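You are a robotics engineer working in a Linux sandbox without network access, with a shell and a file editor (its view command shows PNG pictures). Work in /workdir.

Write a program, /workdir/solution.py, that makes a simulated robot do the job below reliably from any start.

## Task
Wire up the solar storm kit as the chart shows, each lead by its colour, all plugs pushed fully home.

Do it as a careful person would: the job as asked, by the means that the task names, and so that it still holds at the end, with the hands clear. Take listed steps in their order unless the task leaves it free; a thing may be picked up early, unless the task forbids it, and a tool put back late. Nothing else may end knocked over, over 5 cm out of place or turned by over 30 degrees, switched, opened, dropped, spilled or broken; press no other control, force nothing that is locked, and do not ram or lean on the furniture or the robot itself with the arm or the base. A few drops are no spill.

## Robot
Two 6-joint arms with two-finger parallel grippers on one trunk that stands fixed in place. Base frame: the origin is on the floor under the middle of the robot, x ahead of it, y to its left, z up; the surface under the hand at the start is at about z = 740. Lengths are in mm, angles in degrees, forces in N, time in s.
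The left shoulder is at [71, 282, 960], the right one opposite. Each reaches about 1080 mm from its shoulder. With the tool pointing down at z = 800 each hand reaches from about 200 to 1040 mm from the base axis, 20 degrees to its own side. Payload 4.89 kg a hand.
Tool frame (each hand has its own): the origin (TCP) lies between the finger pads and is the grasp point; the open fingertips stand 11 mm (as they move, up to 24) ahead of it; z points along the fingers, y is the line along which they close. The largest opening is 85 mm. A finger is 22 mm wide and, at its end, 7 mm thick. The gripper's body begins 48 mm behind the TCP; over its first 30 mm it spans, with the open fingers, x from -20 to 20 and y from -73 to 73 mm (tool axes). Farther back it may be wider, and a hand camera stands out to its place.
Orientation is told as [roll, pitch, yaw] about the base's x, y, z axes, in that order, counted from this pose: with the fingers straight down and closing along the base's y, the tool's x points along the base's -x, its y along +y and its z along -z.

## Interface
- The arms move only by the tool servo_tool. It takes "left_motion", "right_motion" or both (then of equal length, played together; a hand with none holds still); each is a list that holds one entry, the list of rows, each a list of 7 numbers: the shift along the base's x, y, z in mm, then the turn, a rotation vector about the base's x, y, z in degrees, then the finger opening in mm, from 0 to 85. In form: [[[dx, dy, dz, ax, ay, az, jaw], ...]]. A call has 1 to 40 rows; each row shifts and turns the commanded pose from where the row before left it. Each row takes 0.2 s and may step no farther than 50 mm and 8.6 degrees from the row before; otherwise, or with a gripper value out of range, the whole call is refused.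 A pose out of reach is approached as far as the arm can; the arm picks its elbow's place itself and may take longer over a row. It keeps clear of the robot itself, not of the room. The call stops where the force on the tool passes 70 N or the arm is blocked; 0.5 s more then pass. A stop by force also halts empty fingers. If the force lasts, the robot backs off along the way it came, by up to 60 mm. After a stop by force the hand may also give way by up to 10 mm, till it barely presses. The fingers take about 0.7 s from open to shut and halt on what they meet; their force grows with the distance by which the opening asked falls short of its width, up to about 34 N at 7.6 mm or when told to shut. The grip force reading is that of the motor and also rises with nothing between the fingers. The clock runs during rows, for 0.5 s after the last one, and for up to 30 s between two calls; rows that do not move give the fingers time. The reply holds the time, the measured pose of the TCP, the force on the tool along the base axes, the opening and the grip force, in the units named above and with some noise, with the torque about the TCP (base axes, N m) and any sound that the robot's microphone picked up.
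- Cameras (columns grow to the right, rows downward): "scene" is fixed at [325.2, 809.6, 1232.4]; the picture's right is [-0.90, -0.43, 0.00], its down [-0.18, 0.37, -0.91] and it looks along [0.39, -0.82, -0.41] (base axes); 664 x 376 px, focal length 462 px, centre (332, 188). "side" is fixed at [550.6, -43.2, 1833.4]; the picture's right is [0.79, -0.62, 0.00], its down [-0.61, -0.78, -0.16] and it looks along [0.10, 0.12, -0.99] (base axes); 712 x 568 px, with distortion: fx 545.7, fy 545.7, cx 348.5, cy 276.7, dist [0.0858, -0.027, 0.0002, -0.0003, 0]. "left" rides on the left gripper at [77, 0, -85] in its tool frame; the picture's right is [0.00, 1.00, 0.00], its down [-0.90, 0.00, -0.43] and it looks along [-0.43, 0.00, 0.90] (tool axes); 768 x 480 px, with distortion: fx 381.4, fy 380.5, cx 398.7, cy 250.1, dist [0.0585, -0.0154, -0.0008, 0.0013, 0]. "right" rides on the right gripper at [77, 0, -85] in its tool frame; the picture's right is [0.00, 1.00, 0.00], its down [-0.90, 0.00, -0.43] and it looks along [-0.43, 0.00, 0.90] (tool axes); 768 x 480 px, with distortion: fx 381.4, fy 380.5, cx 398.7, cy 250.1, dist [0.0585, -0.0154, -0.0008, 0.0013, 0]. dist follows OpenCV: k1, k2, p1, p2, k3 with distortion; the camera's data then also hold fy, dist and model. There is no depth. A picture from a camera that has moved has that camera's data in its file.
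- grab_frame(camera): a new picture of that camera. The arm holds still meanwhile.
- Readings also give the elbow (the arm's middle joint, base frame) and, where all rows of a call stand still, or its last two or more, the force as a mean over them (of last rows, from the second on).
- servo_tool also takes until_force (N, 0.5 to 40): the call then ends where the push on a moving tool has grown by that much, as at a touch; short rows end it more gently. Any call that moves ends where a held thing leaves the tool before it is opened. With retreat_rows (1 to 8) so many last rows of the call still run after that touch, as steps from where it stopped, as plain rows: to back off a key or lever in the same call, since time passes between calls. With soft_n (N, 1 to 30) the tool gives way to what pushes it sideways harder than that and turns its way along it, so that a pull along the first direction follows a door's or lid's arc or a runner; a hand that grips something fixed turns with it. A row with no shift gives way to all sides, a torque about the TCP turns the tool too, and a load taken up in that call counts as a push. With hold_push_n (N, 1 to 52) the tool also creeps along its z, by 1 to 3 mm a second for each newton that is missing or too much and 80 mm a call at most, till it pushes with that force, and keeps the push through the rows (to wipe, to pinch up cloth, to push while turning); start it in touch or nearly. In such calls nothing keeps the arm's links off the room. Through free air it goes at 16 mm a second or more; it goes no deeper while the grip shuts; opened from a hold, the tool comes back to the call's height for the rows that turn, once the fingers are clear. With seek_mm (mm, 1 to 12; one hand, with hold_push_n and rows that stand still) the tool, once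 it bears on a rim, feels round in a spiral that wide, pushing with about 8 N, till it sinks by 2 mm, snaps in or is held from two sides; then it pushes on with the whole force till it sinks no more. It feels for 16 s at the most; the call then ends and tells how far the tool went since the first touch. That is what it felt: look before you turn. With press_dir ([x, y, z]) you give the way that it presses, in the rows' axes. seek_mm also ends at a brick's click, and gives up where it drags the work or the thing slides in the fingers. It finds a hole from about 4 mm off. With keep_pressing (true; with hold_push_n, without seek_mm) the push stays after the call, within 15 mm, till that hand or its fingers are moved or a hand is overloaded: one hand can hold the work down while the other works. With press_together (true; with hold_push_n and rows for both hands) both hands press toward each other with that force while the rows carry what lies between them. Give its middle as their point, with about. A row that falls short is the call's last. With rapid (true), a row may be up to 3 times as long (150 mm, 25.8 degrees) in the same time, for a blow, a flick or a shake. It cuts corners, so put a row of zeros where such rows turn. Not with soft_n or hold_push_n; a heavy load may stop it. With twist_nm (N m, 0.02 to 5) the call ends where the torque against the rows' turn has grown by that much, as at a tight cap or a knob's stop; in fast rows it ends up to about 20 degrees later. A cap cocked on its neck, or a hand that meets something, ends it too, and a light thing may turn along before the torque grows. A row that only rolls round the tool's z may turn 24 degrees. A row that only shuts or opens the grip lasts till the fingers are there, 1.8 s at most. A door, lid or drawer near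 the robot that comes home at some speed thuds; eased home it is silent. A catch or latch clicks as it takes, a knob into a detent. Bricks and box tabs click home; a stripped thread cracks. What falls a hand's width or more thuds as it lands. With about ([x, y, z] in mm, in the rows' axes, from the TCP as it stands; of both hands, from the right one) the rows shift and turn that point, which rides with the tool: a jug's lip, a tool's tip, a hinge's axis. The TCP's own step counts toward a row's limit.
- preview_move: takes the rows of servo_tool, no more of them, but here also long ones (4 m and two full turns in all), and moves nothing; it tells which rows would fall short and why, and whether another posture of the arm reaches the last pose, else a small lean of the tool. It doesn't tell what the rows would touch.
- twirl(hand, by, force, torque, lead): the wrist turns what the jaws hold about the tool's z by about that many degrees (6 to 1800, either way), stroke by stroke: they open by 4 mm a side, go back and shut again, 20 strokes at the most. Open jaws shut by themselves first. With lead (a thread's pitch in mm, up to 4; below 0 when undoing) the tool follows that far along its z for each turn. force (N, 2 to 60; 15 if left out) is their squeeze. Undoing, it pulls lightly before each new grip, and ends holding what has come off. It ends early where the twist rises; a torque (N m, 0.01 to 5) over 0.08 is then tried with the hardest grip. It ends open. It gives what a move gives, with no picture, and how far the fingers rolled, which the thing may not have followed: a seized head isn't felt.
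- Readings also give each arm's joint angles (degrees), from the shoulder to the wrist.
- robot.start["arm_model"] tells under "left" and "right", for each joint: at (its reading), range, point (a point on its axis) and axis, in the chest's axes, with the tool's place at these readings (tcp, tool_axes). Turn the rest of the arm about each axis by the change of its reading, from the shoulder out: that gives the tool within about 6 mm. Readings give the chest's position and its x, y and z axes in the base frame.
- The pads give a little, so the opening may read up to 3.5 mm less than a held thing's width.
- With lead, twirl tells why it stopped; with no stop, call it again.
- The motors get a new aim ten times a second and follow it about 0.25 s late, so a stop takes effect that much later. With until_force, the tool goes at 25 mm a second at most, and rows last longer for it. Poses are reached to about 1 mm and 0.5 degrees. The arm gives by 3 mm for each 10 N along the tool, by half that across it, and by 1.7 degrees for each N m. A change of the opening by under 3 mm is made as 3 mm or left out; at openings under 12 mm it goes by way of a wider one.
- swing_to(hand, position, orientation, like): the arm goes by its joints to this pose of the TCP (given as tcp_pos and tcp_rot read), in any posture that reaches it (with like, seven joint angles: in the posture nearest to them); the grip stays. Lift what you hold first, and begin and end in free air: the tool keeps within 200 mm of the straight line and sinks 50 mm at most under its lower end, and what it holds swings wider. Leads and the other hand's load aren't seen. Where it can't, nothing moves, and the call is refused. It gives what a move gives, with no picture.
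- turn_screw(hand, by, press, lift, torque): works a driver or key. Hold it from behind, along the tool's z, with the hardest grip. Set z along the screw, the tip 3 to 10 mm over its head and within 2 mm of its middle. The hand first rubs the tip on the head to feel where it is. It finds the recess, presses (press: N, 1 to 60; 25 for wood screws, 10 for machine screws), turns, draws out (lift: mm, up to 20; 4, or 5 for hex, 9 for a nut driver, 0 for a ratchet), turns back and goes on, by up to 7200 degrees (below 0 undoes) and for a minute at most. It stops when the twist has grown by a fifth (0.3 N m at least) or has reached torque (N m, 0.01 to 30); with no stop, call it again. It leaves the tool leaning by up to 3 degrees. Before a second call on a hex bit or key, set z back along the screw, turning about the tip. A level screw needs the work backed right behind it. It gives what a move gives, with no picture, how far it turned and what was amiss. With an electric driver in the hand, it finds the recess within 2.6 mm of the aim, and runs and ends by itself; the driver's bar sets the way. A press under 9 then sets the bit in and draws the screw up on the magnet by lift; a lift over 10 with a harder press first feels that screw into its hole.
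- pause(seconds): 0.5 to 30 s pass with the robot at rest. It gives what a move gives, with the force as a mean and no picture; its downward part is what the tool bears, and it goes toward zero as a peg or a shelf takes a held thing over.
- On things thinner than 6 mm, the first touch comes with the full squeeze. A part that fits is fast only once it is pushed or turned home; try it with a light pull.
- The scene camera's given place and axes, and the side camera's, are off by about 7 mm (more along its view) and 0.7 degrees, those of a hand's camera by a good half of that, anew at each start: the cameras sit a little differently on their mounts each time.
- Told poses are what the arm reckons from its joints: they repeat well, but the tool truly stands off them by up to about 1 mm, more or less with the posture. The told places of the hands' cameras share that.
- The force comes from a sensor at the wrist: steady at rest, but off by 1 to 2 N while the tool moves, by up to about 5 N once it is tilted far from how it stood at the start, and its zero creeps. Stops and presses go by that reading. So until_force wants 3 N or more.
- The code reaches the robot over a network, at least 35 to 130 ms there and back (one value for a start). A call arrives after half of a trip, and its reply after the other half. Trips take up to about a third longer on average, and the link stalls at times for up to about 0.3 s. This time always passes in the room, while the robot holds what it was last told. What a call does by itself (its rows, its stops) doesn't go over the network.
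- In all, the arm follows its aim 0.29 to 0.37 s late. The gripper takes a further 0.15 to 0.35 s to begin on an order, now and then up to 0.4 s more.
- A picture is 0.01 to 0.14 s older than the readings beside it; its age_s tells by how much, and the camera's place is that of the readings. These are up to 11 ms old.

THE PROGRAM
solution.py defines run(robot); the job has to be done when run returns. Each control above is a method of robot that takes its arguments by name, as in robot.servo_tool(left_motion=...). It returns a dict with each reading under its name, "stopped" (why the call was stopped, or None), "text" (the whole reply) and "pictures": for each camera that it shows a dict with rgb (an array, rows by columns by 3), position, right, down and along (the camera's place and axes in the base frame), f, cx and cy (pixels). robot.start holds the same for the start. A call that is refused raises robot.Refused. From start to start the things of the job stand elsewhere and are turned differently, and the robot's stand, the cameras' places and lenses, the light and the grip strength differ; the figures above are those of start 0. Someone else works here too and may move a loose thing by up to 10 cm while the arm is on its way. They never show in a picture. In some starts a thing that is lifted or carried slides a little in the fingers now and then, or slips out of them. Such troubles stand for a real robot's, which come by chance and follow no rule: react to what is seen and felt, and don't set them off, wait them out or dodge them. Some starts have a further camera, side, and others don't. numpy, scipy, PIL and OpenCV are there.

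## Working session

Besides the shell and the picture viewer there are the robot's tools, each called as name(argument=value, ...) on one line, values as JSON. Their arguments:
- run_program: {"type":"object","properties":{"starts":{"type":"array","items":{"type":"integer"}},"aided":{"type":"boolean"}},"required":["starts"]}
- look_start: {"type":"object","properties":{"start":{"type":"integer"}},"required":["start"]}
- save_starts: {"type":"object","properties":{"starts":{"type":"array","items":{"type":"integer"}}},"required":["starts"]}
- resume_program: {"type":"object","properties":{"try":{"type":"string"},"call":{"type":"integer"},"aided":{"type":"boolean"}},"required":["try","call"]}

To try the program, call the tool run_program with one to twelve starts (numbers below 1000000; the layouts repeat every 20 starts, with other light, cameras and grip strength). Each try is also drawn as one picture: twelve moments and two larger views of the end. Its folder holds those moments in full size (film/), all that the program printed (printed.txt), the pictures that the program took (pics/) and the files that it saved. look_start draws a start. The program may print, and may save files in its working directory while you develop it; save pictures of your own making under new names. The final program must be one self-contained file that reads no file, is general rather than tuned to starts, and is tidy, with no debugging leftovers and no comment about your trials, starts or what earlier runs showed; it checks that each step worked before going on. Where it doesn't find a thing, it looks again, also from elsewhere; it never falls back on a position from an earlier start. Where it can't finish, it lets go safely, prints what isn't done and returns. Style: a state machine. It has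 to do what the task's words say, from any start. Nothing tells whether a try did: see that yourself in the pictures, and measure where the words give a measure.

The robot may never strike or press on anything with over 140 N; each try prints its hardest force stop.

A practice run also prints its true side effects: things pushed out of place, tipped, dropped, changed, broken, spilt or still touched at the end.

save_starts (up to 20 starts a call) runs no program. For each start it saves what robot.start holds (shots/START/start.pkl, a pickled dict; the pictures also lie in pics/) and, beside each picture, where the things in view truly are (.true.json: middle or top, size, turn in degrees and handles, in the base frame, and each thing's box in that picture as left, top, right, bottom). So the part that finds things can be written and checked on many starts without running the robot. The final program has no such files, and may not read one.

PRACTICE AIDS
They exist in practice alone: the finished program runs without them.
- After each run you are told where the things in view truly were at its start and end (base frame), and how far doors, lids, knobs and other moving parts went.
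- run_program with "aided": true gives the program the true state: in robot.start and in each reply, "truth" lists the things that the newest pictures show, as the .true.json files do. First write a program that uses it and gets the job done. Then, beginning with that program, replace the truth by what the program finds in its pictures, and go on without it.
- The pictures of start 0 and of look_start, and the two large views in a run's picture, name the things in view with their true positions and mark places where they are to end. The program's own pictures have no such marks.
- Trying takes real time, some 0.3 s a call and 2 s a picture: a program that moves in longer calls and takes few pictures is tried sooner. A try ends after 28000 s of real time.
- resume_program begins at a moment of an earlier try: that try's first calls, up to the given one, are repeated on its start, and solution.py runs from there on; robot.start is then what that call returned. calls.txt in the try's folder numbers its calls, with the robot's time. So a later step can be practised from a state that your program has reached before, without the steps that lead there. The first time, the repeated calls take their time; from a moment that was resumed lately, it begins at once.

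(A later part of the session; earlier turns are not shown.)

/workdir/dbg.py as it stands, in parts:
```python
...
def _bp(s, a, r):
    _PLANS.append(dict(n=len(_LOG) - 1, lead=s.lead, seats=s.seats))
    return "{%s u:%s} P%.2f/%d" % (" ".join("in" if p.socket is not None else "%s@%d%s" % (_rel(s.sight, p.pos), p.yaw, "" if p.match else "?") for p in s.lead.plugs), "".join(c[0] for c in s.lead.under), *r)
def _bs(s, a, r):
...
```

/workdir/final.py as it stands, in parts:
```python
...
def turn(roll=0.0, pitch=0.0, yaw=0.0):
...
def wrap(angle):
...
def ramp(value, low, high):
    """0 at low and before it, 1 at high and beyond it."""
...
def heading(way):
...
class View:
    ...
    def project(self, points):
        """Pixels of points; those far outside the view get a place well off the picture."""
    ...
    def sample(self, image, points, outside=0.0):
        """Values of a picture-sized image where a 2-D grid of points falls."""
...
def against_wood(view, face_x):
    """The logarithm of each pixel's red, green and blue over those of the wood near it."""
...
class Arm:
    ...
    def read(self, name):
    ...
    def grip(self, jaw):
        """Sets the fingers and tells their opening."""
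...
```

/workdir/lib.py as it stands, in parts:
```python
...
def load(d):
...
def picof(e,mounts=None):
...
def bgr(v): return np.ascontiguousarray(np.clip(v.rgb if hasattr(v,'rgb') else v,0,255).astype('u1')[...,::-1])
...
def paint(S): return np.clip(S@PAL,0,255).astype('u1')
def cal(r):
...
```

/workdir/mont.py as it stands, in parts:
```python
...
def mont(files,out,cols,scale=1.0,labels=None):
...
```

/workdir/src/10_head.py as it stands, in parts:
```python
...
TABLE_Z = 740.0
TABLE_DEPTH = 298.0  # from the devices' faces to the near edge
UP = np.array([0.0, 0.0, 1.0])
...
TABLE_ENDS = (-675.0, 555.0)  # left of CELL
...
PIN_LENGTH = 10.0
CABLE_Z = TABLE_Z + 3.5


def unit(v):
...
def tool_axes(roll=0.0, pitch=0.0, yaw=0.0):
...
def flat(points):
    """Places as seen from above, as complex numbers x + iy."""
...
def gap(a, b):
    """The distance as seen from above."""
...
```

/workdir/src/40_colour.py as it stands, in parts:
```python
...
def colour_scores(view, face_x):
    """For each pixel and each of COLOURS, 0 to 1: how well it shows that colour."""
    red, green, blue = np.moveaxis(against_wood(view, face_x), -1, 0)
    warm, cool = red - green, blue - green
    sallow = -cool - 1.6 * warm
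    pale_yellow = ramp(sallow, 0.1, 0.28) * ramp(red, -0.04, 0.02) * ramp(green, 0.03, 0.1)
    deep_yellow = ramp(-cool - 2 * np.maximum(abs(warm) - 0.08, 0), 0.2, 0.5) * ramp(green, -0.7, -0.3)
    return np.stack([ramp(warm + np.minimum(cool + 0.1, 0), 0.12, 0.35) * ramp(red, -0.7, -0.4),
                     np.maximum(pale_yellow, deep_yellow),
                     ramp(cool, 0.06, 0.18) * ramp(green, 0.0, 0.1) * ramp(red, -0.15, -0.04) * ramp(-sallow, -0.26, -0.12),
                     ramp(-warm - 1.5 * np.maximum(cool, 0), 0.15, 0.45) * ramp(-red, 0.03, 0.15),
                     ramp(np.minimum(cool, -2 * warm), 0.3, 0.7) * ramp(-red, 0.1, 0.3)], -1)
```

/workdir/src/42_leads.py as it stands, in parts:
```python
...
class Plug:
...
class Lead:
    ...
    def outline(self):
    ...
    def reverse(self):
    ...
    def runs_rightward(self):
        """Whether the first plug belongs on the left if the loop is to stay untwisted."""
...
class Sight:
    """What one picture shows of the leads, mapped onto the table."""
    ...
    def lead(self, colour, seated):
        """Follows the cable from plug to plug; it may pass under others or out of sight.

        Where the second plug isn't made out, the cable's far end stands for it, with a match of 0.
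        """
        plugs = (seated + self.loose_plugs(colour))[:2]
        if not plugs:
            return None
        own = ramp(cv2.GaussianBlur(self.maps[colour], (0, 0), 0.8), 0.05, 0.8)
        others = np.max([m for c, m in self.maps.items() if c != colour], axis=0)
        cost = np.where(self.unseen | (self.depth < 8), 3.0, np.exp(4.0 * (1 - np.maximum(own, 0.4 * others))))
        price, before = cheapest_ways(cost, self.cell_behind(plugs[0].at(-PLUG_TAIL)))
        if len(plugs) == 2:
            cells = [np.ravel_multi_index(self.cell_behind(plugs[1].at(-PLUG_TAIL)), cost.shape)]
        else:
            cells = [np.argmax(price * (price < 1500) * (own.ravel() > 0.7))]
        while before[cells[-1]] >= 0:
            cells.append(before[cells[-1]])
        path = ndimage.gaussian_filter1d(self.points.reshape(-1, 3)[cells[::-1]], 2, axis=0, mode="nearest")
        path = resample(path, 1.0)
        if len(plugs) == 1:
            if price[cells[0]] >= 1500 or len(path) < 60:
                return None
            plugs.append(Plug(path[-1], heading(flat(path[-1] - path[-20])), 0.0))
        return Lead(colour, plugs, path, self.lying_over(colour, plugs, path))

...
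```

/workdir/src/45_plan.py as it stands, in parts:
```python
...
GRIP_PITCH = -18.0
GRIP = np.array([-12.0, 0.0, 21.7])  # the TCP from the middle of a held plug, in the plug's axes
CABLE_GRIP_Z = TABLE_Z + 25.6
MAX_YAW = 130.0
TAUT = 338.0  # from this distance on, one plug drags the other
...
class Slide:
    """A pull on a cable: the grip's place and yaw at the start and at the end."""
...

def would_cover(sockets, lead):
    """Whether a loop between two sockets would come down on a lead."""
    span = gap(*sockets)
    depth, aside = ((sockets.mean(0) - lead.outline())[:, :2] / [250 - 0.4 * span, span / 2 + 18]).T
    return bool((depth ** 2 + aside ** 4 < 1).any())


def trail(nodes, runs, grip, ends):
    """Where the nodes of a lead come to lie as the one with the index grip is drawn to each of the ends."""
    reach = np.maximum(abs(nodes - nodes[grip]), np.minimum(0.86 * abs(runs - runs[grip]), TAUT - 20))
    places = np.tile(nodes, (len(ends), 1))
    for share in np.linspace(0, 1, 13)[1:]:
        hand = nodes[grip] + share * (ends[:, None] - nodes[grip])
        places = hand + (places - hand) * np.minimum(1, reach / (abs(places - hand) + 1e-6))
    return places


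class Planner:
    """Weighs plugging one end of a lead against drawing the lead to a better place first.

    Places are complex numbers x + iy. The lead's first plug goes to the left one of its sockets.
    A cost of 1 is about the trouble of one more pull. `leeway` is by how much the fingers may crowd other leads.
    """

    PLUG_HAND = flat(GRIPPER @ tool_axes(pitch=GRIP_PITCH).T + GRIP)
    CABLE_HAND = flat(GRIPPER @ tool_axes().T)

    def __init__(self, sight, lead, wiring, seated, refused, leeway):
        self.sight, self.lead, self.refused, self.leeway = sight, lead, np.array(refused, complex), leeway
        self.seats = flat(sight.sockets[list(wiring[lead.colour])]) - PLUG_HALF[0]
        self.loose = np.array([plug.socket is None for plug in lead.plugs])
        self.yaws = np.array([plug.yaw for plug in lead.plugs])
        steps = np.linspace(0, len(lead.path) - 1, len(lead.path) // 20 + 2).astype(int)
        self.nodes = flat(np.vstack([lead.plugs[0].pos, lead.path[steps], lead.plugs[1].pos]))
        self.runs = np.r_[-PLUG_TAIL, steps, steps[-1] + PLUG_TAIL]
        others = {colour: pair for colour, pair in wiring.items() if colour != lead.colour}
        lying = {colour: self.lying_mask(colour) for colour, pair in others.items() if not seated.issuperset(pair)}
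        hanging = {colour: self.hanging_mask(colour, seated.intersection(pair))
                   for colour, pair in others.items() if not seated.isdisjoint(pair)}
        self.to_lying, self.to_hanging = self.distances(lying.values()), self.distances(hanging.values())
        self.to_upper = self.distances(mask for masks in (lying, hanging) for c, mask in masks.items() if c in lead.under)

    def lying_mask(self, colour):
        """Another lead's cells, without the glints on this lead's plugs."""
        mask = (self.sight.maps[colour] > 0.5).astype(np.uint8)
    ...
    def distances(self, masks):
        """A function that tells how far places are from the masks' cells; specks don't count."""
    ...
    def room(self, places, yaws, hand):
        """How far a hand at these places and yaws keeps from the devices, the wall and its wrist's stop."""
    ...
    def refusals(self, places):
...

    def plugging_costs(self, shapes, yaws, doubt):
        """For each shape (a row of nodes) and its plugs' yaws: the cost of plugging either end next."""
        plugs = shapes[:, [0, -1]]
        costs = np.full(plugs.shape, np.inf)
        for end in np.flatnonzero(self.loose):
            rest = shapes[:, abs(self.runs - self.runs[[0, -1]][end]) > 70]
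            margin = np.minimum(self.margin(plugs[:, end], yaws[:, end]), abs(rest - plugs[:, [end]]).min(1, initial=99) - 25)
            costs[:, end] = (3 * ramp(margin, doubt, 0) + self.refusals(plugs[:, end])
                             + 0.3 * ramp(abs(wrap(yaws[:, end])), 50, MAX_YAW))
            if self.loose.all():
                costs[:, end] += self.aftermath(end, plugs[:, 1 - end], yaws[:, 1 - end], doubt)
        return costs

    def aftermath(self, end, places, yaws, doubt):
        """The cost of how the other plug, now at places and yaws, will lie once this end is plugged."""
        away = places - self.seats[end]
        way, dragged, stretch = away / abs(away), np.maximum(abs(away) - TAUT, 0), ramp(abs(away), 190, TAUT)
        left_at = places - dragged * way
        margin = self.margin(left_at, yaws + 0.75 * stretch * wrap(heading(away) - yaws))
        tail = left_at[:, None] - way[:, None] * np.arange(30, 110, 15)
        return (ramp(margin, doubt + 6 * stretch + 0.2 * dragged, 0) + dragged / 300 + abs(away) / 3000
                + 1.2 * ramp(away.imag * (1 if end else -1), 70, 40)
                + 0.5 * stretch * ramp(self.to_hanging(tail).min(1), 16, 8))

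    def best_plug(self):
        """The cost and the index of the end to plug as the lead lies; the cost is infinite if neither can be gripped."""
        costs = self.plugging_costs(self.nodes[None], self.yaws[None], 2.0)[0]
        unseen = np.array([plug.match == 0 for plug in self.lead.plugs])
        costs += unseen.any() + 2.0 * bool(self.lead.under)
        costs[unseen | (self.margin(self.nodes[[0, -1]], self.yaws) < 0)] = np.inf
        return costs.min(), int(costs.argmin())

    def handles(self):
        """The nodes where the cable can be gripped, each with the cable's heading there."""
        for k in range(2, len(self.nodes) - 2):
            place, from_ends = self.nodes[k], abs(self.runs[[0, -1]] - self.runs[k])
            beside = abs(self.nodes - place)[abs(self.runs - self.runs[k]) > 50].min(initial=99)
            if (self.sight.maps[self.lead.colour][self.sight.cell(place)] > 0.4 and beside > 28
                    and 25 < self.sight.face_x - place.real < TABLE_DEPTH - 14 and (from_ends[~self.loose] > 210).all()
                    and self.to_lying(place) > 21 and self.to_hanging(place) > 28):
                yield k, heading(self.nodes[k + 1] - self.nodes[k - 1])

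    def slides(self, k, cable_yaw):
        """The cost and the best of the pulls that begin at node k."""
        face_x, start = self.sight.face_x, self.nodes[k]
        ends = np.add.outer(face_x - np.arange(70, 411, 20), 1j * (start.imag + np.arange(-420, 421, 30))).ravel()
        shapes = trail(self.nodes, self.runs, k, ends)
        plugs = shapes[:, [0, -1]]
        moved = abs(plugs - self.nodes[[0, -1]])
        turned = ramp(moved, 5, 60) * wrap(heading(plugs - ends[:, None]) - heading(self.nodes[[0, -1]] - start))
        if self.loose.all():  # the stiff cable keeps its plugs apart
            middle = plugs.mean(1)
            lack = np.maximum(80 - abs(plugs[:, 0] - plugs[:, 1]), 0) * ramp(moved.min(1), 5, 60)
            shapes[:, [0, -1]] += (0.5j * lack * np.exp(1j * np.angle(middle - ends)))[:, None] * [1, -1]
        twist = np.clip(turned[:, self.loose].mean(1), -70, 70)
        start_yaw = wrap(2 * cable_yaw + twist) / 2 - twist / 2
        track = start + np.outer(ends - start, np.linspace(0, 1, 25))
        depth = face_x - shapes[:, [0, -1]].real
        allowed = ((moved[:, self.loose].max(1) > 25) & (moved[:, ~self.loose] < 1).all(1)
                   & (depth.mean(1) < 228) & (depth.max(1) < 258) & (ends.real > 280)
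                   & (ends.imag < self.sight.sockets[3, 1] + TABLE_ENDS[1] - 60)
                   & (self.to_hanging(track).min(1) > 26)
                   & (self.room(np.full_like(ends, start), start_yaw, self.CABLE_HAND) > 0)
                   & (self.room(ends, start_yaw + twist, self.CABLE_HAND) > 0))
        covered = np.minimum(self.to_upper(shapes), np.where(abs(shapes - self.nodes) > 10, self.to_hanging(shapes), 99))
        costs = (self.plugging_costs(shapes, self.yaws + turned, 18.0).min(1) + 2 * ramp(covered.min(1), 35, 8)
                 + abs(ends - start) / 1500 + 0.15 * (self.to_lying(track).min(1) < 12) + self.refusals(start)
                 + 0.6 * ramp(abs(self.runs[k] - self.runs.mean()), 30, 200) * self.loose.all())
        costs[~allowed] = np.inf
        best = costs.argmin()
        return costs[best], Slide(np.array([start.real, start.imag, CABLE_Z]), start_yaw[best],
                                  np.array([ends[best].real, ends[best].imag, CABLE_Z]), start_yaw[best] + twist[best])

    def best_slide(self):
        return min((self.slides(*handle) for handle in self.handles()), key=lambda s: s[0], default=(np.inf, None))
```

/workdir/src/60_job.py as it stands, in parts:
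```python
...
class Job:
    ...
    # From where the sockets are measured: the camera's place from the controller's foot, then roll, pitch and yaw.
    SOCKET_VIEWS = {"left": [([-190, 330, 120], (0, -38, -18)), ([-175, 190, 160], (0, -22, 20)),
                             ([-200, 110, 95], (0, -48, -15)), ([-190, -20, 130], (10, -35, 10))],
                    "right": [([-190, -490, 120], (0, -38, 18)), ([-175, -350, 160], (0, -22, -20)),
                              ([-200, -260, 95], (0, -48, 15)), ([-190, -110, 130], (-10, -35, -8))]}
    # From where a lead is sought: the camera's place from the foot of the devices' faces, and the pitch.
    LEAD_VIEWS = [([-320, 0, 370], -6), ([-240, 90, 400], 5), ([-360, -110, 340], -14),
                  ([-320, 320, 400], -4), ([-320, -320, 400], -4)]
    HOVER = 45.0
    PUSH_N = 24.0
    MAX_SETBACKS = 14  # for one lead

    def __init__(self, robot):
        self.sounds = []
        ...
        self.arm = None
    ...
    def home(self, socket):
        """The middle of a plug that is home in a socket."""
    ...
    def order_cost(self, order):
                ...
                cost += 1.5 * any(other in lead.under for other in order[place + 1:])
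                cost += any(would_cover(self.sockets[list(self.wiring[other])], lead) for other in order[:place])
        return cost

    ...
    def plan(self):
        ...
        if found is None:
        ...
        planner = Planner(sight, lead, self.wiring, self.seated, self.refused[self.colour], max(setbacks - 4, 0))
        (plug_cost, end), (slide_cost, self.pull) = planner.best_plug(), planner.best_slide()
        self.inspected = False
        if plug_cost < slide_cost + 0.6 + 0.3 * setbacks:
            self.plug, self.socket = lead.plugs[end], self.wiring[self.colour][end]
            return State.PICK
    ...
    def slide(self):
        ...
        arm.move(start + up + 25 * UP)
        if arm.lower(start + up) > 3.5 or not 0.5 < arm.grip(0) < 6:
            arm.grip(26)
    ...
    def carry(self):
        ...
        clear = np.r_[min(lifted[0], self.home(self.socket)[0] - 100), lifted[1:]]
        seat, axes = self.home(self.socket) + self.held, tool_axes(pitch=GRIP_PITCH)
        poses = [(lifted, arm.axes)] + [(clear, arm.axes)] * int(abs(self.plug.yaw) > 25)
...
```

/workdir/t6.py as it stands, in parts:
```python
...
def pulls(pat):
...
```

```bash
cd /workdir && python t6.py '010_*' | cut -c1-160; cat runs/010_start115/notes.txt | sed 's/  */ /g; s/| carry | insert//; s/| release/rel/' | cut -c1-200
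```

```text
100 114 y s157/375 271,76 > 270,316 | was 100,53 126,-58 | pred 195,160 211,114 | is 164,182@-63 248,119@-63
100 152 g s157/374 281,-188 > 370,-68 | was 104,-193 120,-295 | pred 216,-154 218,-212 | is 204,-126@-30 243,-198@-17
104 59 b s176/372 217,-215 > 250,-215 | was 49,-290 111,-371 | pred 77,-278 122,-357 | is 72,-272@-33 131,-354@-29
104 128 y s117/372 264,90 > 330,210 | was 124,72 141,-87 | pred 219,121 202,5 | is 196,161@-25 231,27@-37
104 176 g s214/371 231,-177 > 290,-57 | was 69,-76 57,-173 | pred 84,-75 140,-145 | is 115,-67@-30 132,-151@-28
107 58 y s138/357 280,173 > 370,293 | was 120,166 126,62 | pred 233,209 219,145 | is 210,226@-31 245,160@-18
107 161 w s215/373 234,-106 > 350,-316 | was 82,14 59,-87 | pred 226,-149 225,-191 | is 286,-140@36 205,-213@46
107 177 w s175/273 263,-272 > 190,-422 | was 286,-139 195,-203 | pred 248,-259 205,-316 | is 214,-386@161
115 37 y s98/335 281,0 > 170,300 | was 160,26 138,-74 | pred 180,176 163,74 | is 106,195@-68 219,87@-77
115 60 y s250/404 237,265 > 170,475 | was 14,309 219,88 | pred 14,309 202,299 | is 13,312@-3 212,297@-101
115 70 y s271/388 179,438 > 110,78 | was 14,309 211,297 | pred 14,309 167,211 | is 13,310@3 207,78@28
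115 82 y s290/329 145,111 > 110,231 | was 14,309 204,77 | pred 14,309 138,169 | is 13,310@2 149,173@-116
115 160 w s218/377 207,73 > 310,-346 | was 32,107 42,2 | pred 224,-154 226,-187 | is 
115 220 r s245/359 81,336 > 330,-53 | was 38,192 168,224 | pred 156,102 257,67 | is 113,86@-47
115 234 r s72/126 160,63 > 290,123 | was 120,97 224,14 | pred 207,105 243,57 | is 278,131@124

1 1s - find_kit | read_chart | measure | survey 
28 47s Y plan {160,26@12 138,-74@11 u:} P2.25/1 S0.68(240,-96>150,293) | slide g0.5 
36 58s Y plan {160,26@12 138,-74@13 u:} P2.25/1 S0.60(281,0>170,300) | slide g1.2 
46 75s Y plan {106,194@-67 217,87@-75 u:} P1.14/0 S0.78(224,308>330,398) | pick fit1.00/2 g13.2  <snap> push10.4 rel 0:-0.4 
59 100s Y plan {in 219,88@-76 u:} Pinf/0 S0.31(237,265>170,475) | slide g3.2 
69 116s Y plan {in 211,297@-100 u:} Pinf/0 S1.68(179,438>110,78) | slide g3.2 
79 137s Y plan {in 204,77@-147 u:} Pinf/0 S2.50(145,111>110,231) | slide g2.8 
91 153s Y plan {in 148,172@-117 u:} P0.25/1 Sinf | pick fit0.71/2 g13.2  <snap> push11.7 rel 2:-1.0 
104 183s G plan {82,-154@-1 88,-250@-6 u:} P0.07/0 S0.09(259,-159>290,-159) | pick fit1.00/1 g12.8  <snap> push8.2 rel 4:-0.5 
118 205s G plan {in 86,-247@-35 u:} P0.00/1 S0.02(123,-219>130,-189) | pick fit1.00/0 g12.8  <snap> push10.6 rel 5:-0.8 
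131 227s B plan {135,-323@-38 193,-405@-36 u:} P0.06/1 S0.13(265,-233>290,-203) | pick fit1.00/1 g12.8  <snap> push10.3 rel 9:-1.9 
144 251s B plan {120,-323@34 in u:} P0.00/0 S0.02(222,-468>230,-498) | pick fit1.00/2 g12.8  <snap> push7.7 rel 7:-1.9 
159 273s W plan {32,107@-21 42,2@-16 u:y} P4.05/1 S0.47(207,73>310,-346) | slide g3.2 
169 306s W plan <thud, thud> 
181 310s R plan {156,282@90 156,252@-44 u:} P0.11/1 S0.19(164,264>230,264) | pick fit1.00/2 low10.4 
189 319s R plan {156,282@89 157,252@-44 u:} P1.11/1 S1.20(164,265>230,265) | pick fit1.00/2 low10.6 
196 329s R plan {156,282@89 157,252@-44 u:} P1.40/0 S2.19(164,264>230,264) | pick fit0.54/2 low3.5 g12.8  push4.2 push15.9 push16.8 push17.8 push16.2 rel 1:none 
217 374s R plan {38,192@170 168,224@-129 u:} P2.96/1 S0.87(81,336>330,-53) | slide g2.8 
229 398s R plan {120,97@132 224,14@-141 u:} Pinf/0 S0.29(160,63>290,123) | slide g2.5 
243 426s R plan 
253 444s W plan 
264 462s R plan 
275 482s W plan 
288 501s R plan 
301 519s W plan 
312 536s R plan 
323 555s W plan 
334 573s R plan 
347 590s W plan 
358 607s W plan 
370 623s W inspect 9:-2.2 7:-0.4 5:-0.9 4:-0.5 2:-1.1 0:0.0 
379 626s W finish 
```

```bash
cd /workdir && python plans.py 010_start107 154,170,186,196 2 0.9 && cp v/a.png v/b.png
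```

```text
(no output)
```

View /workdir/v/b.png

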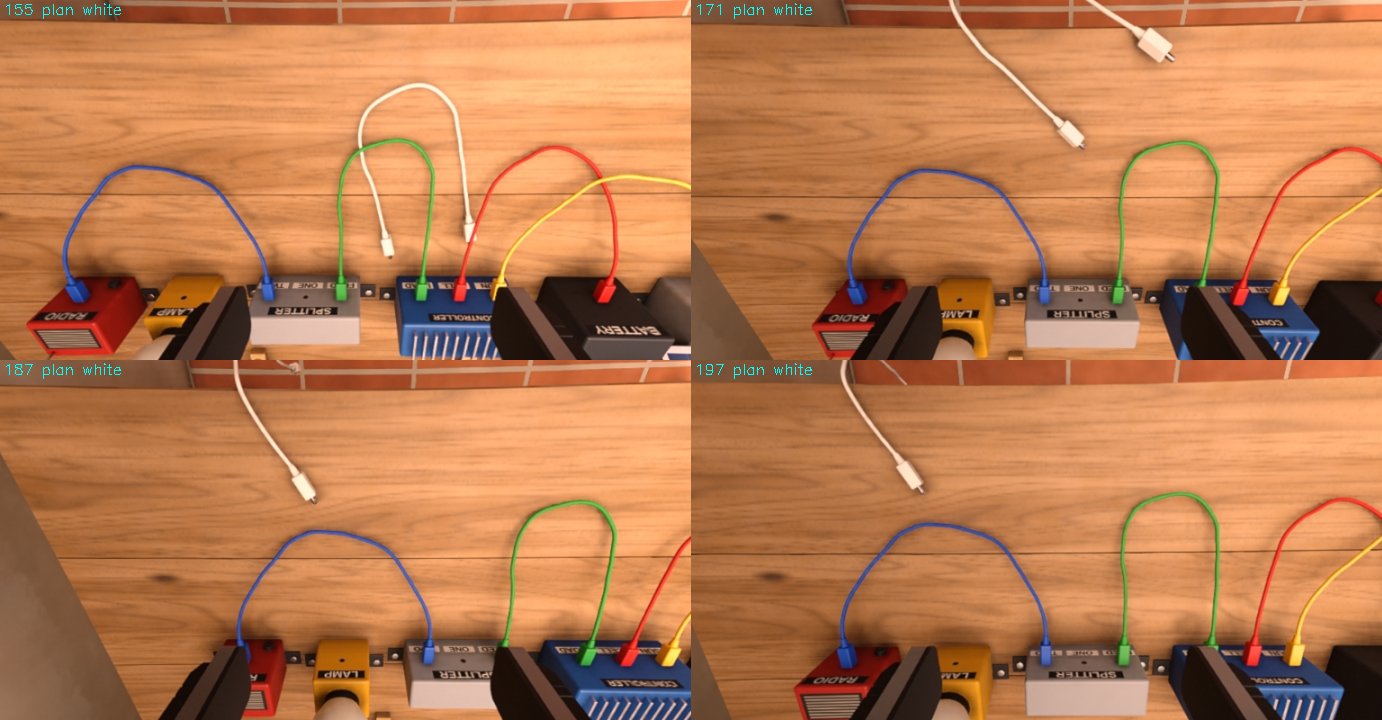

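```bash
cd /workdir && cat > c1.py <<'EOF'
from lib import *
import sys
rows=[]
for d in sorted(glob.glob('runs/0[01][0689]_*')):
    r=d[5:]
    try: L=load(r); so,m=cal(r)[:2]
    except Exception as ex: continue
    X=so[:,0].mean()
    for n,e in enumerate(L):
        if e['call']!='grab_frame' or not e['reply'].get('truth'): continue
        c,v=picof(e,m)
        if v.axes[2,2]>-0.75: continue
        try: A=against_wood(v,X)
        except Exception: continue
        for t in e['reply']['truth']:
            if t['name'] in('white plug','yellow plug') and t['centre'][2]>700:
                p=np.array(t['centre'],float); yaw=wrap(t['yaw']+90)
                pts=p+np.array([[a,b,6.5] for a in(-7,0,7) for b in(-2.5,2.5)])@turn(yaw=yaw).T
                uv=v.project(pts)
                if (uv<5).any() or (uv[:,0]>760).any() or (uv[:,1]>330).any(): continue
                rows.append((r,n,t['name'][0],np.median(v.sample(A.astype('f4'),pts[None])[0],0),np.median(v.sample(v.rgb,pts[None])[0],0)))
pickle.dump(rows,open('c1.pkl','wb'))
np.set_printoptions(precision=2,suppress=True,linewidth=200)
for r in sorted({x[0] for x in rows}):
    for c in 'wy':
        a=np.array([np.r_[x[3],x[4]] for x in rows if x[0]==r and x[2]==c])
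        if not len(a): continue
        cool=a[:,2]-a[:,1]; k=np.argsort(cool)
        print(r,c,len(a),*['| %5.2f %5.2f %5.2f (%3d %3d %3d)'%tuple(a[k[int(q*(len(k)-1))]]) for q in(.1,.5,.9,1)])
EOF
python c1.py
```

```text
008_start0 w 14 |  0.06  0.19  0.41 (241 230 232) |  0.06  0.21  0.44 (254 249 251) |  0.23  0.44  0.74 (254 254 250) |  0.37  0.63  1.00 (254 248 250)
008_start0 y 17 |  0.40  0.54  0.11 (252 224  96) |  0.04  0.18  0.39 (255 249 238) |  0.04  0.15  0.38 (242 231 229) |  0.03  0.17  0.43 (254 254 254)
008_start15 w 12 |  0.14  0.27  0.53 (254 254 254) |  0.21  0.38  0.64 (248 254 254) |  0.33  0.49  0.78 (254 254 254) |  0.38  0.61  0.96 (254 254 254)
008_start15 y 17 |  0.43  0.47 -0.40 (219 176  43) |  0.09  0.24  0.30 (247 253 202) |  0.10  0.23  0.41 (254 254 233) |  0.07  0.19  0.43 (254 254 246)
008_start16 w 13 |  0.12  0.22  0.45 (183 174 163) |  0.20  0.37  0.66 (255 254 254) |  0.02  0.14  0.45 (254 255 253) |  0.14  0.37  0.75 (254 254 254)
008_start16 y 18 |  0.23  0.49  0.04 (254 254 108) |  0.22  0.39  0.32 (248 251 165) |  0.19  0.36  0.36 (254 254 183) |  0.14  0.30  0.36 (254 254 202)
008_start4 w 18 |  0.17  0.34  0.64 (254 254 254) |  0.09  0.26  0.58 (254 254 254) |  0.23  0.42  0.76 (254 254 254) |  0.50  0.76  1.23 (254 254 250)
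008_start4 y 16 |  0.47  0.52 -0.22 (252 211  64) |  0.08  0.21  0.32 (254 254 205) |  0.06  0.24  0.44 (254 254 217) |  0.07  0.25  0.46 (254 254 224)
009_start0 w 3 |  0.10  0.32  0.56 (254 254 254) |  0.12  0.34  0.59 (255 254 253) |  0.12  0.34  0.59 (255 254 253) |  0.12  0.33  0.58 (255 255 255)
009_start0 y 13 |  0.27  0.47  0.21 (254 248 128) |  0.17  0.37  0.41 (254 245 187) |  0.07  0.29  0.35 (255 255 204) |  0.07  0.28  0.36 (255 254 210)
009_start16 w 3 |  0.44  0.63  0.92 (245 249 245) |  0.41  0.58  0.88 (254 254 254) |  0.41  0.58  0.88 (254 254 254) |  0.43  0.59  0.89 (254 255 254)
009_start16 y 13 |  0.06  0.28 -0.09 (255 255 120) |  0.34  0.48  0.16 (254 246 127) | -1.61 -1.46 -1.33 ( 40  36  27) | -1.67 -1.57 -1.34 ( 37  33  29)
009_start4 w 3 |  0.17  0.35  0.65 (254 255 254) |  0.19  0.38  0.68 (254 254 253) |  0.19  0.38  0.68 (254 254 253) |  0.26  0.44  0.76 (254 254 254)
009_start4 y 16 |  0.33  0.45 -0.18 (254 235  84) |  0.18  0.39  0.07 (255 255 121) |  0.16  0.36  0.19 (254 254 149) | -0.79 -0.83 -0.83 ( 70  54  42)
010_start100 w 17 |  0.09  0.31  0.65 (255 255 253) |  0.36  0.61  0.99 (253 250 234) |  0.31  0.57  0.98 (255 255 248) |  0.41  0.69  1.15 (255 255 254)
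010_start100 y 20 |  0.35  0.48 -0.01 (252 220  82) |  0.28  0.45  0.18 (255 236 118) |  0.02  0.13  0.43 (254 254 241) |  0.07  0.25  0.60 (255 255 243)
010_start104 w 18 |  0.09  0.30  0.61 (236 237 238) |  0.11  0.32  0.65 (255 254 254) |  0.06  0.30  0.68 (180 176 164) |  0.25  0.49  0.87 (210 212 213)
010_start104 y 25 |  0.18  0.43  0.31 (251 254 151) |  0.17  0.41  0.50 (239 241 185) |  0.07  0.27  0.47 (254 254 228) |  0.04  0.23  0.47 (254 254 232)
010_start107 w 67 |  0.24  0.47  0.73 (242 204 171) |  0.19  0.46  0.76 (255 227 204) |  0.41  0.67  1.02 (254 252 242) |  0.46  0.70  1.07 (233 220 213)
010_start107 y 15 |  0.44  0.54 -0.28 (255 210  56) |  0.40  0.52 -0.14 (255 218  72) |  0.32  0.47 -0.02 (254 230  95) |  0.22  0.43  0.28 (253 208 107)
010_start115 w 26 |  0.49  0.74  1.10 (249 245 233) |  0.42  0.67  1.06 (254 254 252) |  0.54  0.80  1.21 (197 188 175) |  0.55  0.81  1.23 (216 207 196)
010_start115 y 77 |  0.52  0.60 -0.62 (222 177  25) |  0.47  0.55 -0.45 (236 188  36) |  0.44  0.62  0.09 (254 225  84) |  0.30  0.49  0.18 (254 239 114)
```

```bash
cd /workdir && python - <<'EOF'
import re
s=open('src/40_colour.py').read()
s=s.replace("""    sallow = -cool - 1.6 * warm
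    pale_yellow = ramp(sallow, 0.1, 0.28) * ramp(red, -0.04, 0.02) * ramp(green, 0.03, 0.1)
""","""    sallow = ramp(-cool - 1.6 * warm, 0.1, 0.27) * ramp(cool, 0.22, 0.12)
    pale_yellow = sallow * ramp(red, -0.04, 0.02) * ramp(green, 0.03, 0.1)
""").replace("* ramp(-sallow, -0.26, -0.12),","* (1 - sallow),")
open('src/40_colour.py','w').write(s)
EOF
cat > c2.py <<'EOF'
from lib import *
import sys
ims=[];lab=[]
for a in sys.argv[3:]:
    r,n=a.split(':'); L=load(r); so,m=cal(r)[:2]; n=next(k for k in range(int(n),len(L)) if L[k]['call']=='grab_frame')
    v=picof(L[n],m)[1]; S=colour_scores(v,so[:,0].mean())
    ims+= [bgr(v)[:330],paint(S)[:330]]; lab+=['%s %d %s'%(r,n,L[n]['tag']),'']
mont(ims,'v/a.png',int(sys.argv[1]),float(sys.argv[2]),lab)
EOF
python c2.py 4 0.62 010_start107:155 010_start107:171 010_start107:187 010_start107:24 010_start104:126 010_start104:128 010_start100:110 010_start100:125 010_start115:28 010_start115:93
```

```text
(no output)
```

View /workdir/v/a.png

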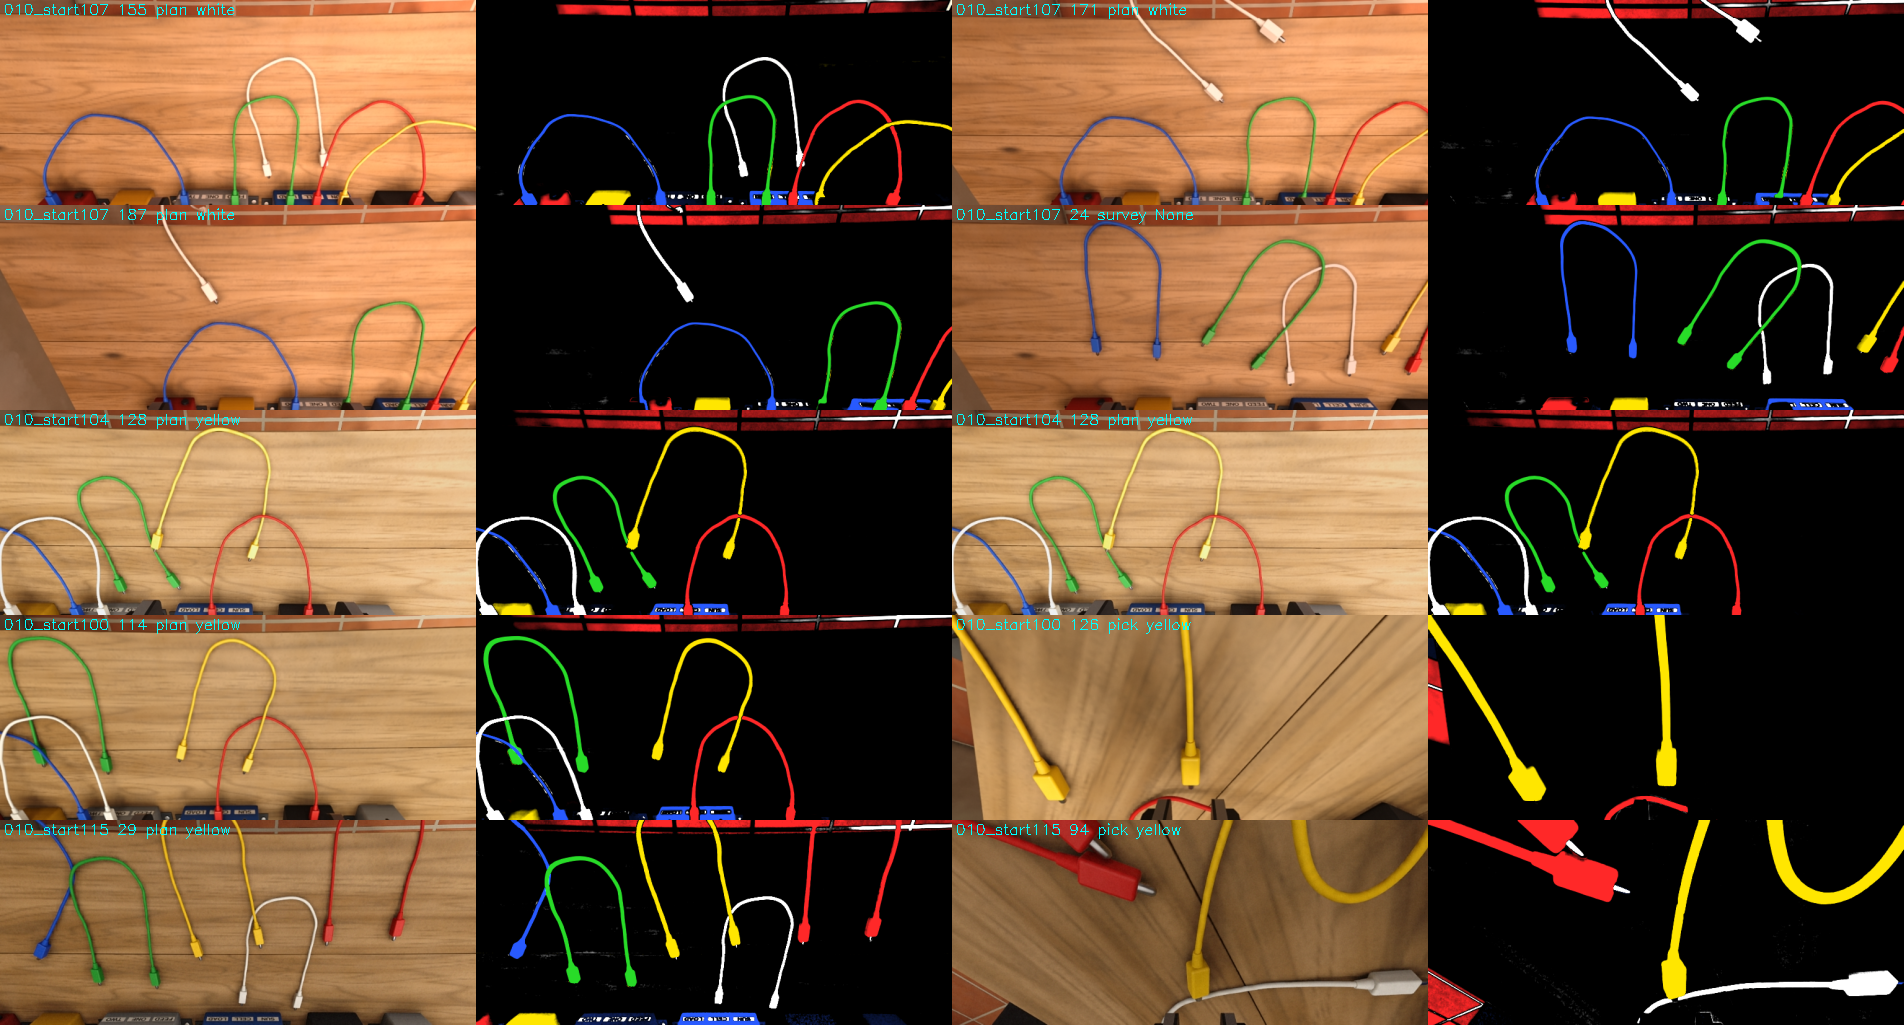

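```bash
cd /workdir && cat > t7.py <<'EOF'
from t6 import *
D=[x for x in pulls(sys.argv[1]) if len(x[7])==2 and all(q[3] is None and q[2]>0 for q in x[2]['plugs'])]
def model(nodes,runs,g,end,keep,lag,rch,lo=5,hi=60):
    ends=np.array([end]); 
    reach = np.maximum(abs(nodes - nodes[g]), np.minimum(rch * abs(runs - runs[g]), TAUT - 20))
    pl=np.tile(nodes,(1,1))
    for share in np.linspace(0, 1, 13)[1:]:
        hand = nodes[g] + share * (ends[:, None] - nodes[g])
        pl = hand + (pl - hand) * np.minimum(1, reach / (abs(pl - hand) + 1e-6))
    p=pl[0,[0,-1]]; was=nodes[[0,-1]]; moved=abs(p-was)
    sw=wrap(heading(p.mean()-end)-heading(was.mean()-nodes[g]))
    want=keep*(was[0]-was[1])*np.exp(1j*np.radians(lag*sw))
    return p+0.5*(want-(p[0]-p[1]))*ramp(moved.mean(),lo,hi)*np.array([1,-1])
def err(x,*a):
    p=model(*x[3:7],*a); act=np.array([q[0] for q in x[7]])
    if abs(p-act).sum()>abs(p-act[::-1]).sum(): act=act[::-1]
    return p-act
res=[]
for keep in(.7,.8,.9,1):
  for lag in(.6,.8,1,1.2):
    for rch in(.8,.86,.9):
      e=np.array([err(x,keep,lag,rch) for x in D]); res.append((np.sqrt((abs(e)**2).mean()),keep,lag,rch))
print(*['%.1f %s %s %s'%r for r in sorted(res)[:5]],sep='\n')
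b=sorted(res)[0][1:]
for x in D: print(x[0],x[1],'len %d'%abs(x[6]-x[3][x[5]]),'deeper than predicted',err(x,*b).real,'y',err(x,*b).imag)
EOF
python t7.py '010_*'
```

```text
19.8 0.9 0.8 0.8
20.0 1 0.8 0.8
20.8 0.9 0.6 0.8
21.0 0.8 0.8 0.8
21.1 1 0.6 0.8
010_start100 114 len 240 deeper than predicted [-4.  3.] y [ -5. -12.]
010_start100 152 len 149 deeper than predicted [-0.  1.] y [-10. -24.]
010_start104 59 len 32 deeper than predicted [-5.  7.] y [-6. -2.]
010_start104 128 len 136 deeper than predicted [ 2. -6.] y [-22. -26.]
010_start104 176 len 133 deeper than predicted [12. -4.] y [-3. -1.]
010_start107 58 len 149 deeper than predicted [-8. -1.] y [ -0. -23.]
010_start107 161 len 239 deeper than predicted [29.  1.] y [ 3. -1.]
010_start115 37 len 320 deeper than predicted [-31.   8.] y [-34.  18.]
```

```bash
cd /workdir && python - <<'EOF'
s=open('src/45_plan.py').read()
def rep(a,b,cnt=1):
    global s
    assert s.count(a)>=1,a
    s=s.replace(a,b)
rep("CABLE_GRIP_Z = TABLE_Z + 25.6","CABLE_GRIP_Z = TABLE_Z + 24.9")
a=s.index("def would_cover"); b=s.index("class Planner")
s=s[:a]+'''def would_cover(sockets, lead):
    """Whether a loop between two sockets would come down on a lead."""
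    span = gap(*sockets)
    depth, aside = ((sockets.mean(0) - lead.outline())[:, :2] / [250 - 0.4 * span, span / 2 + 18]).T
    return bool((depth ** 2 + aside ** 4 < 1).any())


def trail(nodes, runs, grip, ends, loose):
    """Where the nodes of a lead come to lie as the one with the index grip is drawn to each of the ends."""
    slack = np.where(loose.all(), 0.8, 0.86) * abs(runs - runs[grip])
    reach = np.maximum(abs(nodes - nodes[grip]), np.minimum(slack, TAUT - 20))
    places = np.tile(nodes, (len(ends), 1))
    for share in np.linspace(0, 1, 13)[1:]:
        hand = nodes[grip] + share * (ends[:, None] - nodes[grip])
        places = hand + (places - hand) * np.minimum(1, reach / (abs(places - hand) + 1e-6))
    if loose.all():  # the stiff cable keeps its plugs apart as it swings round
        before, after = nodes[[0, -1]], places[:, [0, -1]]
        swing = np.angle((after.mean(1) - ends) / (before.mean() - nodes[grip]))
        lack = 0.9 * (before[0] - before[1]) * np.exp(0.8j * swing) - (after[:, 0] - after[:, 1])
        places += np.outer(lack * ramp(abs(after - before).mean(1), 5, 60), (runs[grip] - runs) / np.ptp(runs))
    return places


'''+s[b:]
rep('''The lead's first plug goes to the left one of its sockets.
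    A cost of 1 is about the trouble of one more pull.''','''The lead's first plug goes to the left one of its sockets, unless
    the ends are crossed. A cost of 1 is about the trouble of one more pull.''')
rep(''' `leeway` is by how much the fingers may crowd other leads.''','''
    `leeway` is by how much the fingers may crowd other leads.''')
rep('''        self.to_upper = self.distances(mask for masks in (lying, hanging) for c, mask in masks.items() if c in lead.under)
''','''        self.to_upper = self.distances(mask for masks in (lying, hanging) for c, mask in masks.items() if c in lead.under)
        self.tangling = 2.0 if lead.under & lying.keys() else 1.3 * bool(lead.under)
        self.crossing = 0.2 + 2 * ramp(abs(self.seats[0] - self.seats[1]), 170, 260)
''')
a=s.index("    def plugging_costs"); b=s.index("    def handles")
s=s[:a]+'''    def plugging_costs(self, shapes, yaws, doubt):
        """For each shape (a row of nodes) and its plugs' yaws: the cost of bringing either end to either seat next."""
        plugs = shapes[:, [0, -1]]
        costs = np.full((len(shapes), 2, 2), np.inf)
        for end in np.flatnonzero(self.loose):
            plug, other = plugs[:, end], plugs[:, 1 - end]
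            cable = shapes[:, abs(self.runs - self.runs[[0, -1]][end]) > 70]
            margin = np.minimum.reduce([self.margin(plug, yaws[:, end]), abs(plug - other) - 42,
                                        abs(cable - plug[:, None]).min(1, initial=99) - 23])
            gripping = 3 * ramp(margin, doubt, 0) + self.refusals(plug) + 0.3 * ramp(abs(wrap(yaws[:, end])), 50, MAX_YAW)
            costs[:, end, end] = gripping
            for seat in range(2 * self.loose.all()):
                costs[:, end, seat] = (gripping + self.crossing * (seat != end)
                                       + self.aftermath(end, self.seats[seat], other, yaws[:, 1 - end], doubt))
        return costs

    def aftermath(self, end, seat, places, yaws, doubt):
        """The cost of how the other plug, now at places and yaws, will lie once this end is in a seat."""
        away = places - seat
        way, dragged, stretch = away / abs(away), np.maximum(abs(away) - TAUT, 0), ramp(abs(away), 190, TAUT)
        left_at = places - dragged * way
        margin = self.margin(left_at, yaws + 0.75 * stretch * wrap(heading(away) - yaws))
        tail = left_at[:, None] - way[:, None] * np.arange(30, 110, 15)
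        return (ramp(margin, doubt + 6 * stretch + 0.2 * dragged, 0) + dragged / 300 + abs(away) / 3000
                + 1.2 * ramp(away.imag * (1 if end else -1), 70, 40)
                + 0.5 * stretch * ramp(self.to_hanging(tail).min(1), 16, 8))

    def best_plug(self):
        """The cost, the end and the seat to plug as the lead lies; the cost is infinite if neither end can be gripped."""
        costs = self.plugging_costs(self.nodes[None], self.yaws[None], 2.0)[0]
        unseen = np.array([plug.match == 0 for plug in self.lead.plugs])
        costs += unseen.any() + self.tangling
        costs[unseen | (self.margin(self.nodes[[0, -1]], self.yaws) < 0)] = np.inf
        return costs.min(), *divmod(int(costs.argmin()), 2)

'''+s[b:]
a=s.index("    def slides"); b=s.index("    def best_slide")
s=s[:a]+'''    def slides(self, k, cable_yaw):
        """The cost and the best of the pulls that begin at node k."""
        face_x, start, before = self.sight.face_x, self.nodes[k], self.nodes[[0, -1]]
        pulls = np.outer(np.arange(35, 300, 20), np.exp(1j * np.radians(np.arange(0, 360, 10)))).ravel()
        ends = start + pulls
        shapes = trail(self.nodes, self.runs, k, ends, self.loose)
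        plugs = shapes[:, [0, -1]]
        moved, depth = abs(plugs - before), face_x - plugs.real
        turned = ramp(moved, 5, 60) * heading((plugs - ends[:, None]) / (before - start))
        twist = np.clip(turned[:, self.loose].mean(1), -55, 55)
        start_yaw = wrap(2 * cable_yaw + twist) / 2 - twist / 2
        shares = np.linspace(0, 1, 25)
        wake = before[:, None] + (plugs - before)[..., None] * shares[6:]
        askew = abs(heading(pulls / (start - before[self.loose].mean())))
        on_table = (depth < 252 - 0.1 * abs(pulls)[:, None]) | (depth < face_x - before.real + 1)
        allowed = ((moved[:, self.loose].max(1) > 25) & (moved[:, ~self.loose] < 1).all(1) & (askew < 85)
                   & on_table.all(1) & (depth.mean(1) < 230) & (ends.real > 280) & (ends.real < face_x - 70)
                   & (ends.imag < self.sight.sockets[3, 1] + TABLE_ENDS[1] - 60)
                   & (self.to_hanging(start + np.outer(pulls, shares)).min(1) > 26)
                   & (self.room(np.full_like(ends, start), start_yaw, self.CABLE_HAND) > 0)
                   & (self.room(ends, start_yaw + twist, self.CABLE_HAND) > 0))
        to_loops = np.where(abs(shapes - self.nodes) > 10, self.to_hanging(shapes), 99)
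        covered = np.maximum(self.tangling * ramp(self.to_upper(shapes).min(1), 28, 6), ramp(to_loops.min(1), 28, 6))
        snagging = ((self.to_lying(wake).min(2) < 9) & (moved > 20)).any(1)
        costs = (self.plugging_costs(shapes, self.yaws + turned, 14.0).min((1, 2)) + covered + 0.5 * snagging
                 + abs(pulls) / 1000 + 0.5 * ramp(abs(pulls), 160, 300) + 0.3 * ramp(askew, 40, 85) + self.refusals(start)
                 + 0.6 * ramp(abs(self.runs[k] - self.runs.mean()), 30, 200) * self.loose.all())
        costs[~allowed] = np.inf
        best = costs.argmin()
        return costs[best], Slide(np.array([start.real, start.imag, CABLE_Z]), start_yaw[best],
                                  np.array([ends[best].real, ends[best].imag, CABLE_Z]), start_yaw[best] + twist[best])

'''+s[b:]
open('src/45_plan.py','w').write(s)

s=open('src/10_head.py').read()
rep("CABLE_Z = TABLE_Z + 3.5\n","CABLE_Z = TABLE_Z + 3.5\nCABLE_LENGTH = 375.0  # from tail to tail\n")
open('src/10_head.py','w').write(s)

s=open('src/42_leads.py').read()
rep('''            if price[cells[0]] >= 1500 or len(path) < 60:
                return None
''','''            if self.face_x - path[-1, 0] > TABLE_DEPTH - 16:  # the rest hangs over the edge
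                path = np.vstack([path, path[-1] - np.outer(np.arange(1, CABLE_LENGTH - len(path)), [1, 0, 0])])
            if price[cells[0]] >= 1500 or len(path) < 60:
                return None
''')
open('src/42_leads.py','w').write(s)

s=open('src/60_job.py').read()
rep('''                cost += any(would_cover(self.sockets[list(self.wiring[other])], lead) for other in order[:place])
''','''                loops = sum(would_cover(self.sockets[list(self.wiring[other])], lead) for other in order[:place])
                way = abs(lead.outline()[:, 1].mean() - self.sockets[list(self.wiring[colour]), 1].mean())
                cost += 0.4 * loops + (0.5 + way / 250) * (loops > 0)
''')
rep("(plug_cost, end), (slide_cost, self.pull)","(plug_cost, end, seat), (slide_cost, self.pull)")
rep("lead.plugs[end], self.wiring[self.colour][end]","lead.plugs[end], self.wiring[self.colour][seat]")
rep("not 0.5 < arm.grip(0) < 6","not 0.15 < arm.grip(0) < 6")
rep("seat, axes = self.home(self.socket) + self.held, tool_axes(pitch=GRIP_PITCH)","seat, axes = self.home(self.socket) + self.held + self.DROOP * UP, tool_axes(pitch=GRIP_PITCH)")
rep("    HOVER = 45.0\n","    HOVER = 45.0\n    DROOP = 1.2  # of a held plug's pin\n")
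rep("- 3.2\n","- 3.5\n")
open('src/60_job.py','w').write(s)
s=open('dbg.py').read()
rep('P%.2f/%d"','P%.2f/%d%d"')
open('dbg.py','w').write(s)
EOF
cat > t8.py <<'EOF'
# replay the planner on logged plan pictures
from lib import *
import sys,time
W={'yellow':(0,2),'red':(1,3),'green':(4,5),'white':(6,8),'blue':(7,9)}
for d in sorted(glob.glob('runs/'+sys.argv[1])):
    r=d[5:]; L=load(r); so,m=cal(r)[:2]; P=pickle.load(open(d+'/plans.pkl','rb')); X=so[:,0].mean(); cy=so[3,1]
    f=lambda p:'%d,%d'%(X-p[0],p[1]-cy)
    ns=[int(x) for x in sys.argv[2].split(',')] if len(sys.argv)>2 else [p['n'] for p in P]
    for n in ns:
        e=L[n]; c=e['tag'].split()[1]; S=Sight(picof(e,m)[1],so)
        import re
        seated={int(k) for line in open(d+'/notes.txt') if line.strip() and int(line.split()[0])<n-12 or 0 for k in re.findall(r'release (\d):-?\d',line)}
        seated={int(k) for line in open(d+'/notes.txt').read().split('\n')[2:] if int(line.split()[0])<n-5 for k in re.findall(r'release (\d):-?\d',line)}
        a,b=W[c]; lead=S.lead(c,[Plug(so[k]-[14,0,0],0.,1.,k) for k in(a,b) if k in seated])
        if lead is None: print(r[-3:],n,c,'none'); continue
        if b in seated or not(a in seated or lead.runs_rightward()): lead.reverse()
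        t=time.time(); pl=Planner(S,lead,W,seated,[],0); bp=pl.best_plug(); sc,sl=pl.best_slide()
        txt=''
        if sl is not None and bp[0]>sc+.6:
            k=abs(pl.nodes-flat(sl.start)).argmin(); sh=trail(pl.nodes,pl.runs,k,np.array([flat(sl.end)]),pl.loose)[0]
            txt='%s>%s => '%(f(sl.start),f(sl.end))+' '.join(f([z.real,z.imag]) for z in sh[[0,-1]])
        print(r[-3:],n,c[0],' '.join('in' if p.socket is not None else f(p.pos)+'@%d'%p.yaw+'?'*(p.match==0) for p in lead.plugs),'u:'+''.join(x[0] for x in lead.under),'P%.2f/%d%d'%bp,'S%.2f'%sc,txt)
print('%.1fs'%(time.time()-t))
EOF
python t8.py '010_*'; python t8.py 010_start107 187
```

```text
Traceback (most recent call last):
  File "/workdir/t8.py", line 22, in <module>
    print(r[-3:],n,c[0],' '.join('in' if p.socket is not None else f(p.pos)+'@%d'%p.yaw+'?'*(p.match==0) for p in lead.plugs),'u:'+''.join(x[0] for x in lead.under),'P%.2f/%d%d'%bp,'S%.2f'%sc,txt)
                        ~~~~~~~~^^^^^^^^^^^^^^^^^^^^^^^^^^^^^^^^^^^^^^^^^^^^^^^^^^^^^^^^^^^^^^^^^^^^^^^^^^^^^^^^^^^^^^^^^^^^^
  File "/workdir/t8.py", line 22, in <genexpr>
    print(r[-3:],n,c[0],' '.join('in' if p.socket is not None else f(p.pos)+'@%d'%p.yaw+'?'*(p.match==0) for p in lead.plugs),'u:'+''.join(x[0] for x in lead.under),'P%.2f/%d%d'%bp,'S%.2f'%sc,txt)
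                                                                                        ~~~^^~~~~~~~~~~~
TypeError: can't multiply sequence by non-int of type 'numpy.bool'
Traceback (most recent call last):
  File "/workdir/t8.py", line 22, in <module>
    print(r[-3:],n,c[0],' '.join('in' if p.socket is not None else f(p.pos)+'@%d'%p.yaw+'?'*(p.match==0) for p in lead.plugs),'u:'+''.join(x[0] for x in lead.under),'P%.2f/%d%d'%bp,'S%.2f'%sc,txt)
                        ~~~~~~~~^^^^^^^^^^^^^^^^^^^^^^^^^^^^^^^^^^^^^^^^^^^^^^^^^^^^^^^^^^^^^^^^^^^^^^^^^^^^^^^^^^^^^^^^^^^^^
  File "/workdir/t8.py", line 22, in <genexpr>
    print(r[-3:],n,c[0],' '.join('in' if p.socket is not None else f(p.pos)+'@%d'%p.yaw+'?'*(p.match==0) for p in lead.plugs),'u:'+''.join(x[0] for x in lead.under),'P%.2f/%d%d'%bp,'S%.2f'%sc,txt)
                                                                                        ~~~^^~~~~~~~~~~~
TypeError: can't multiply sequence by non-int of type 'numpy.bool'
```

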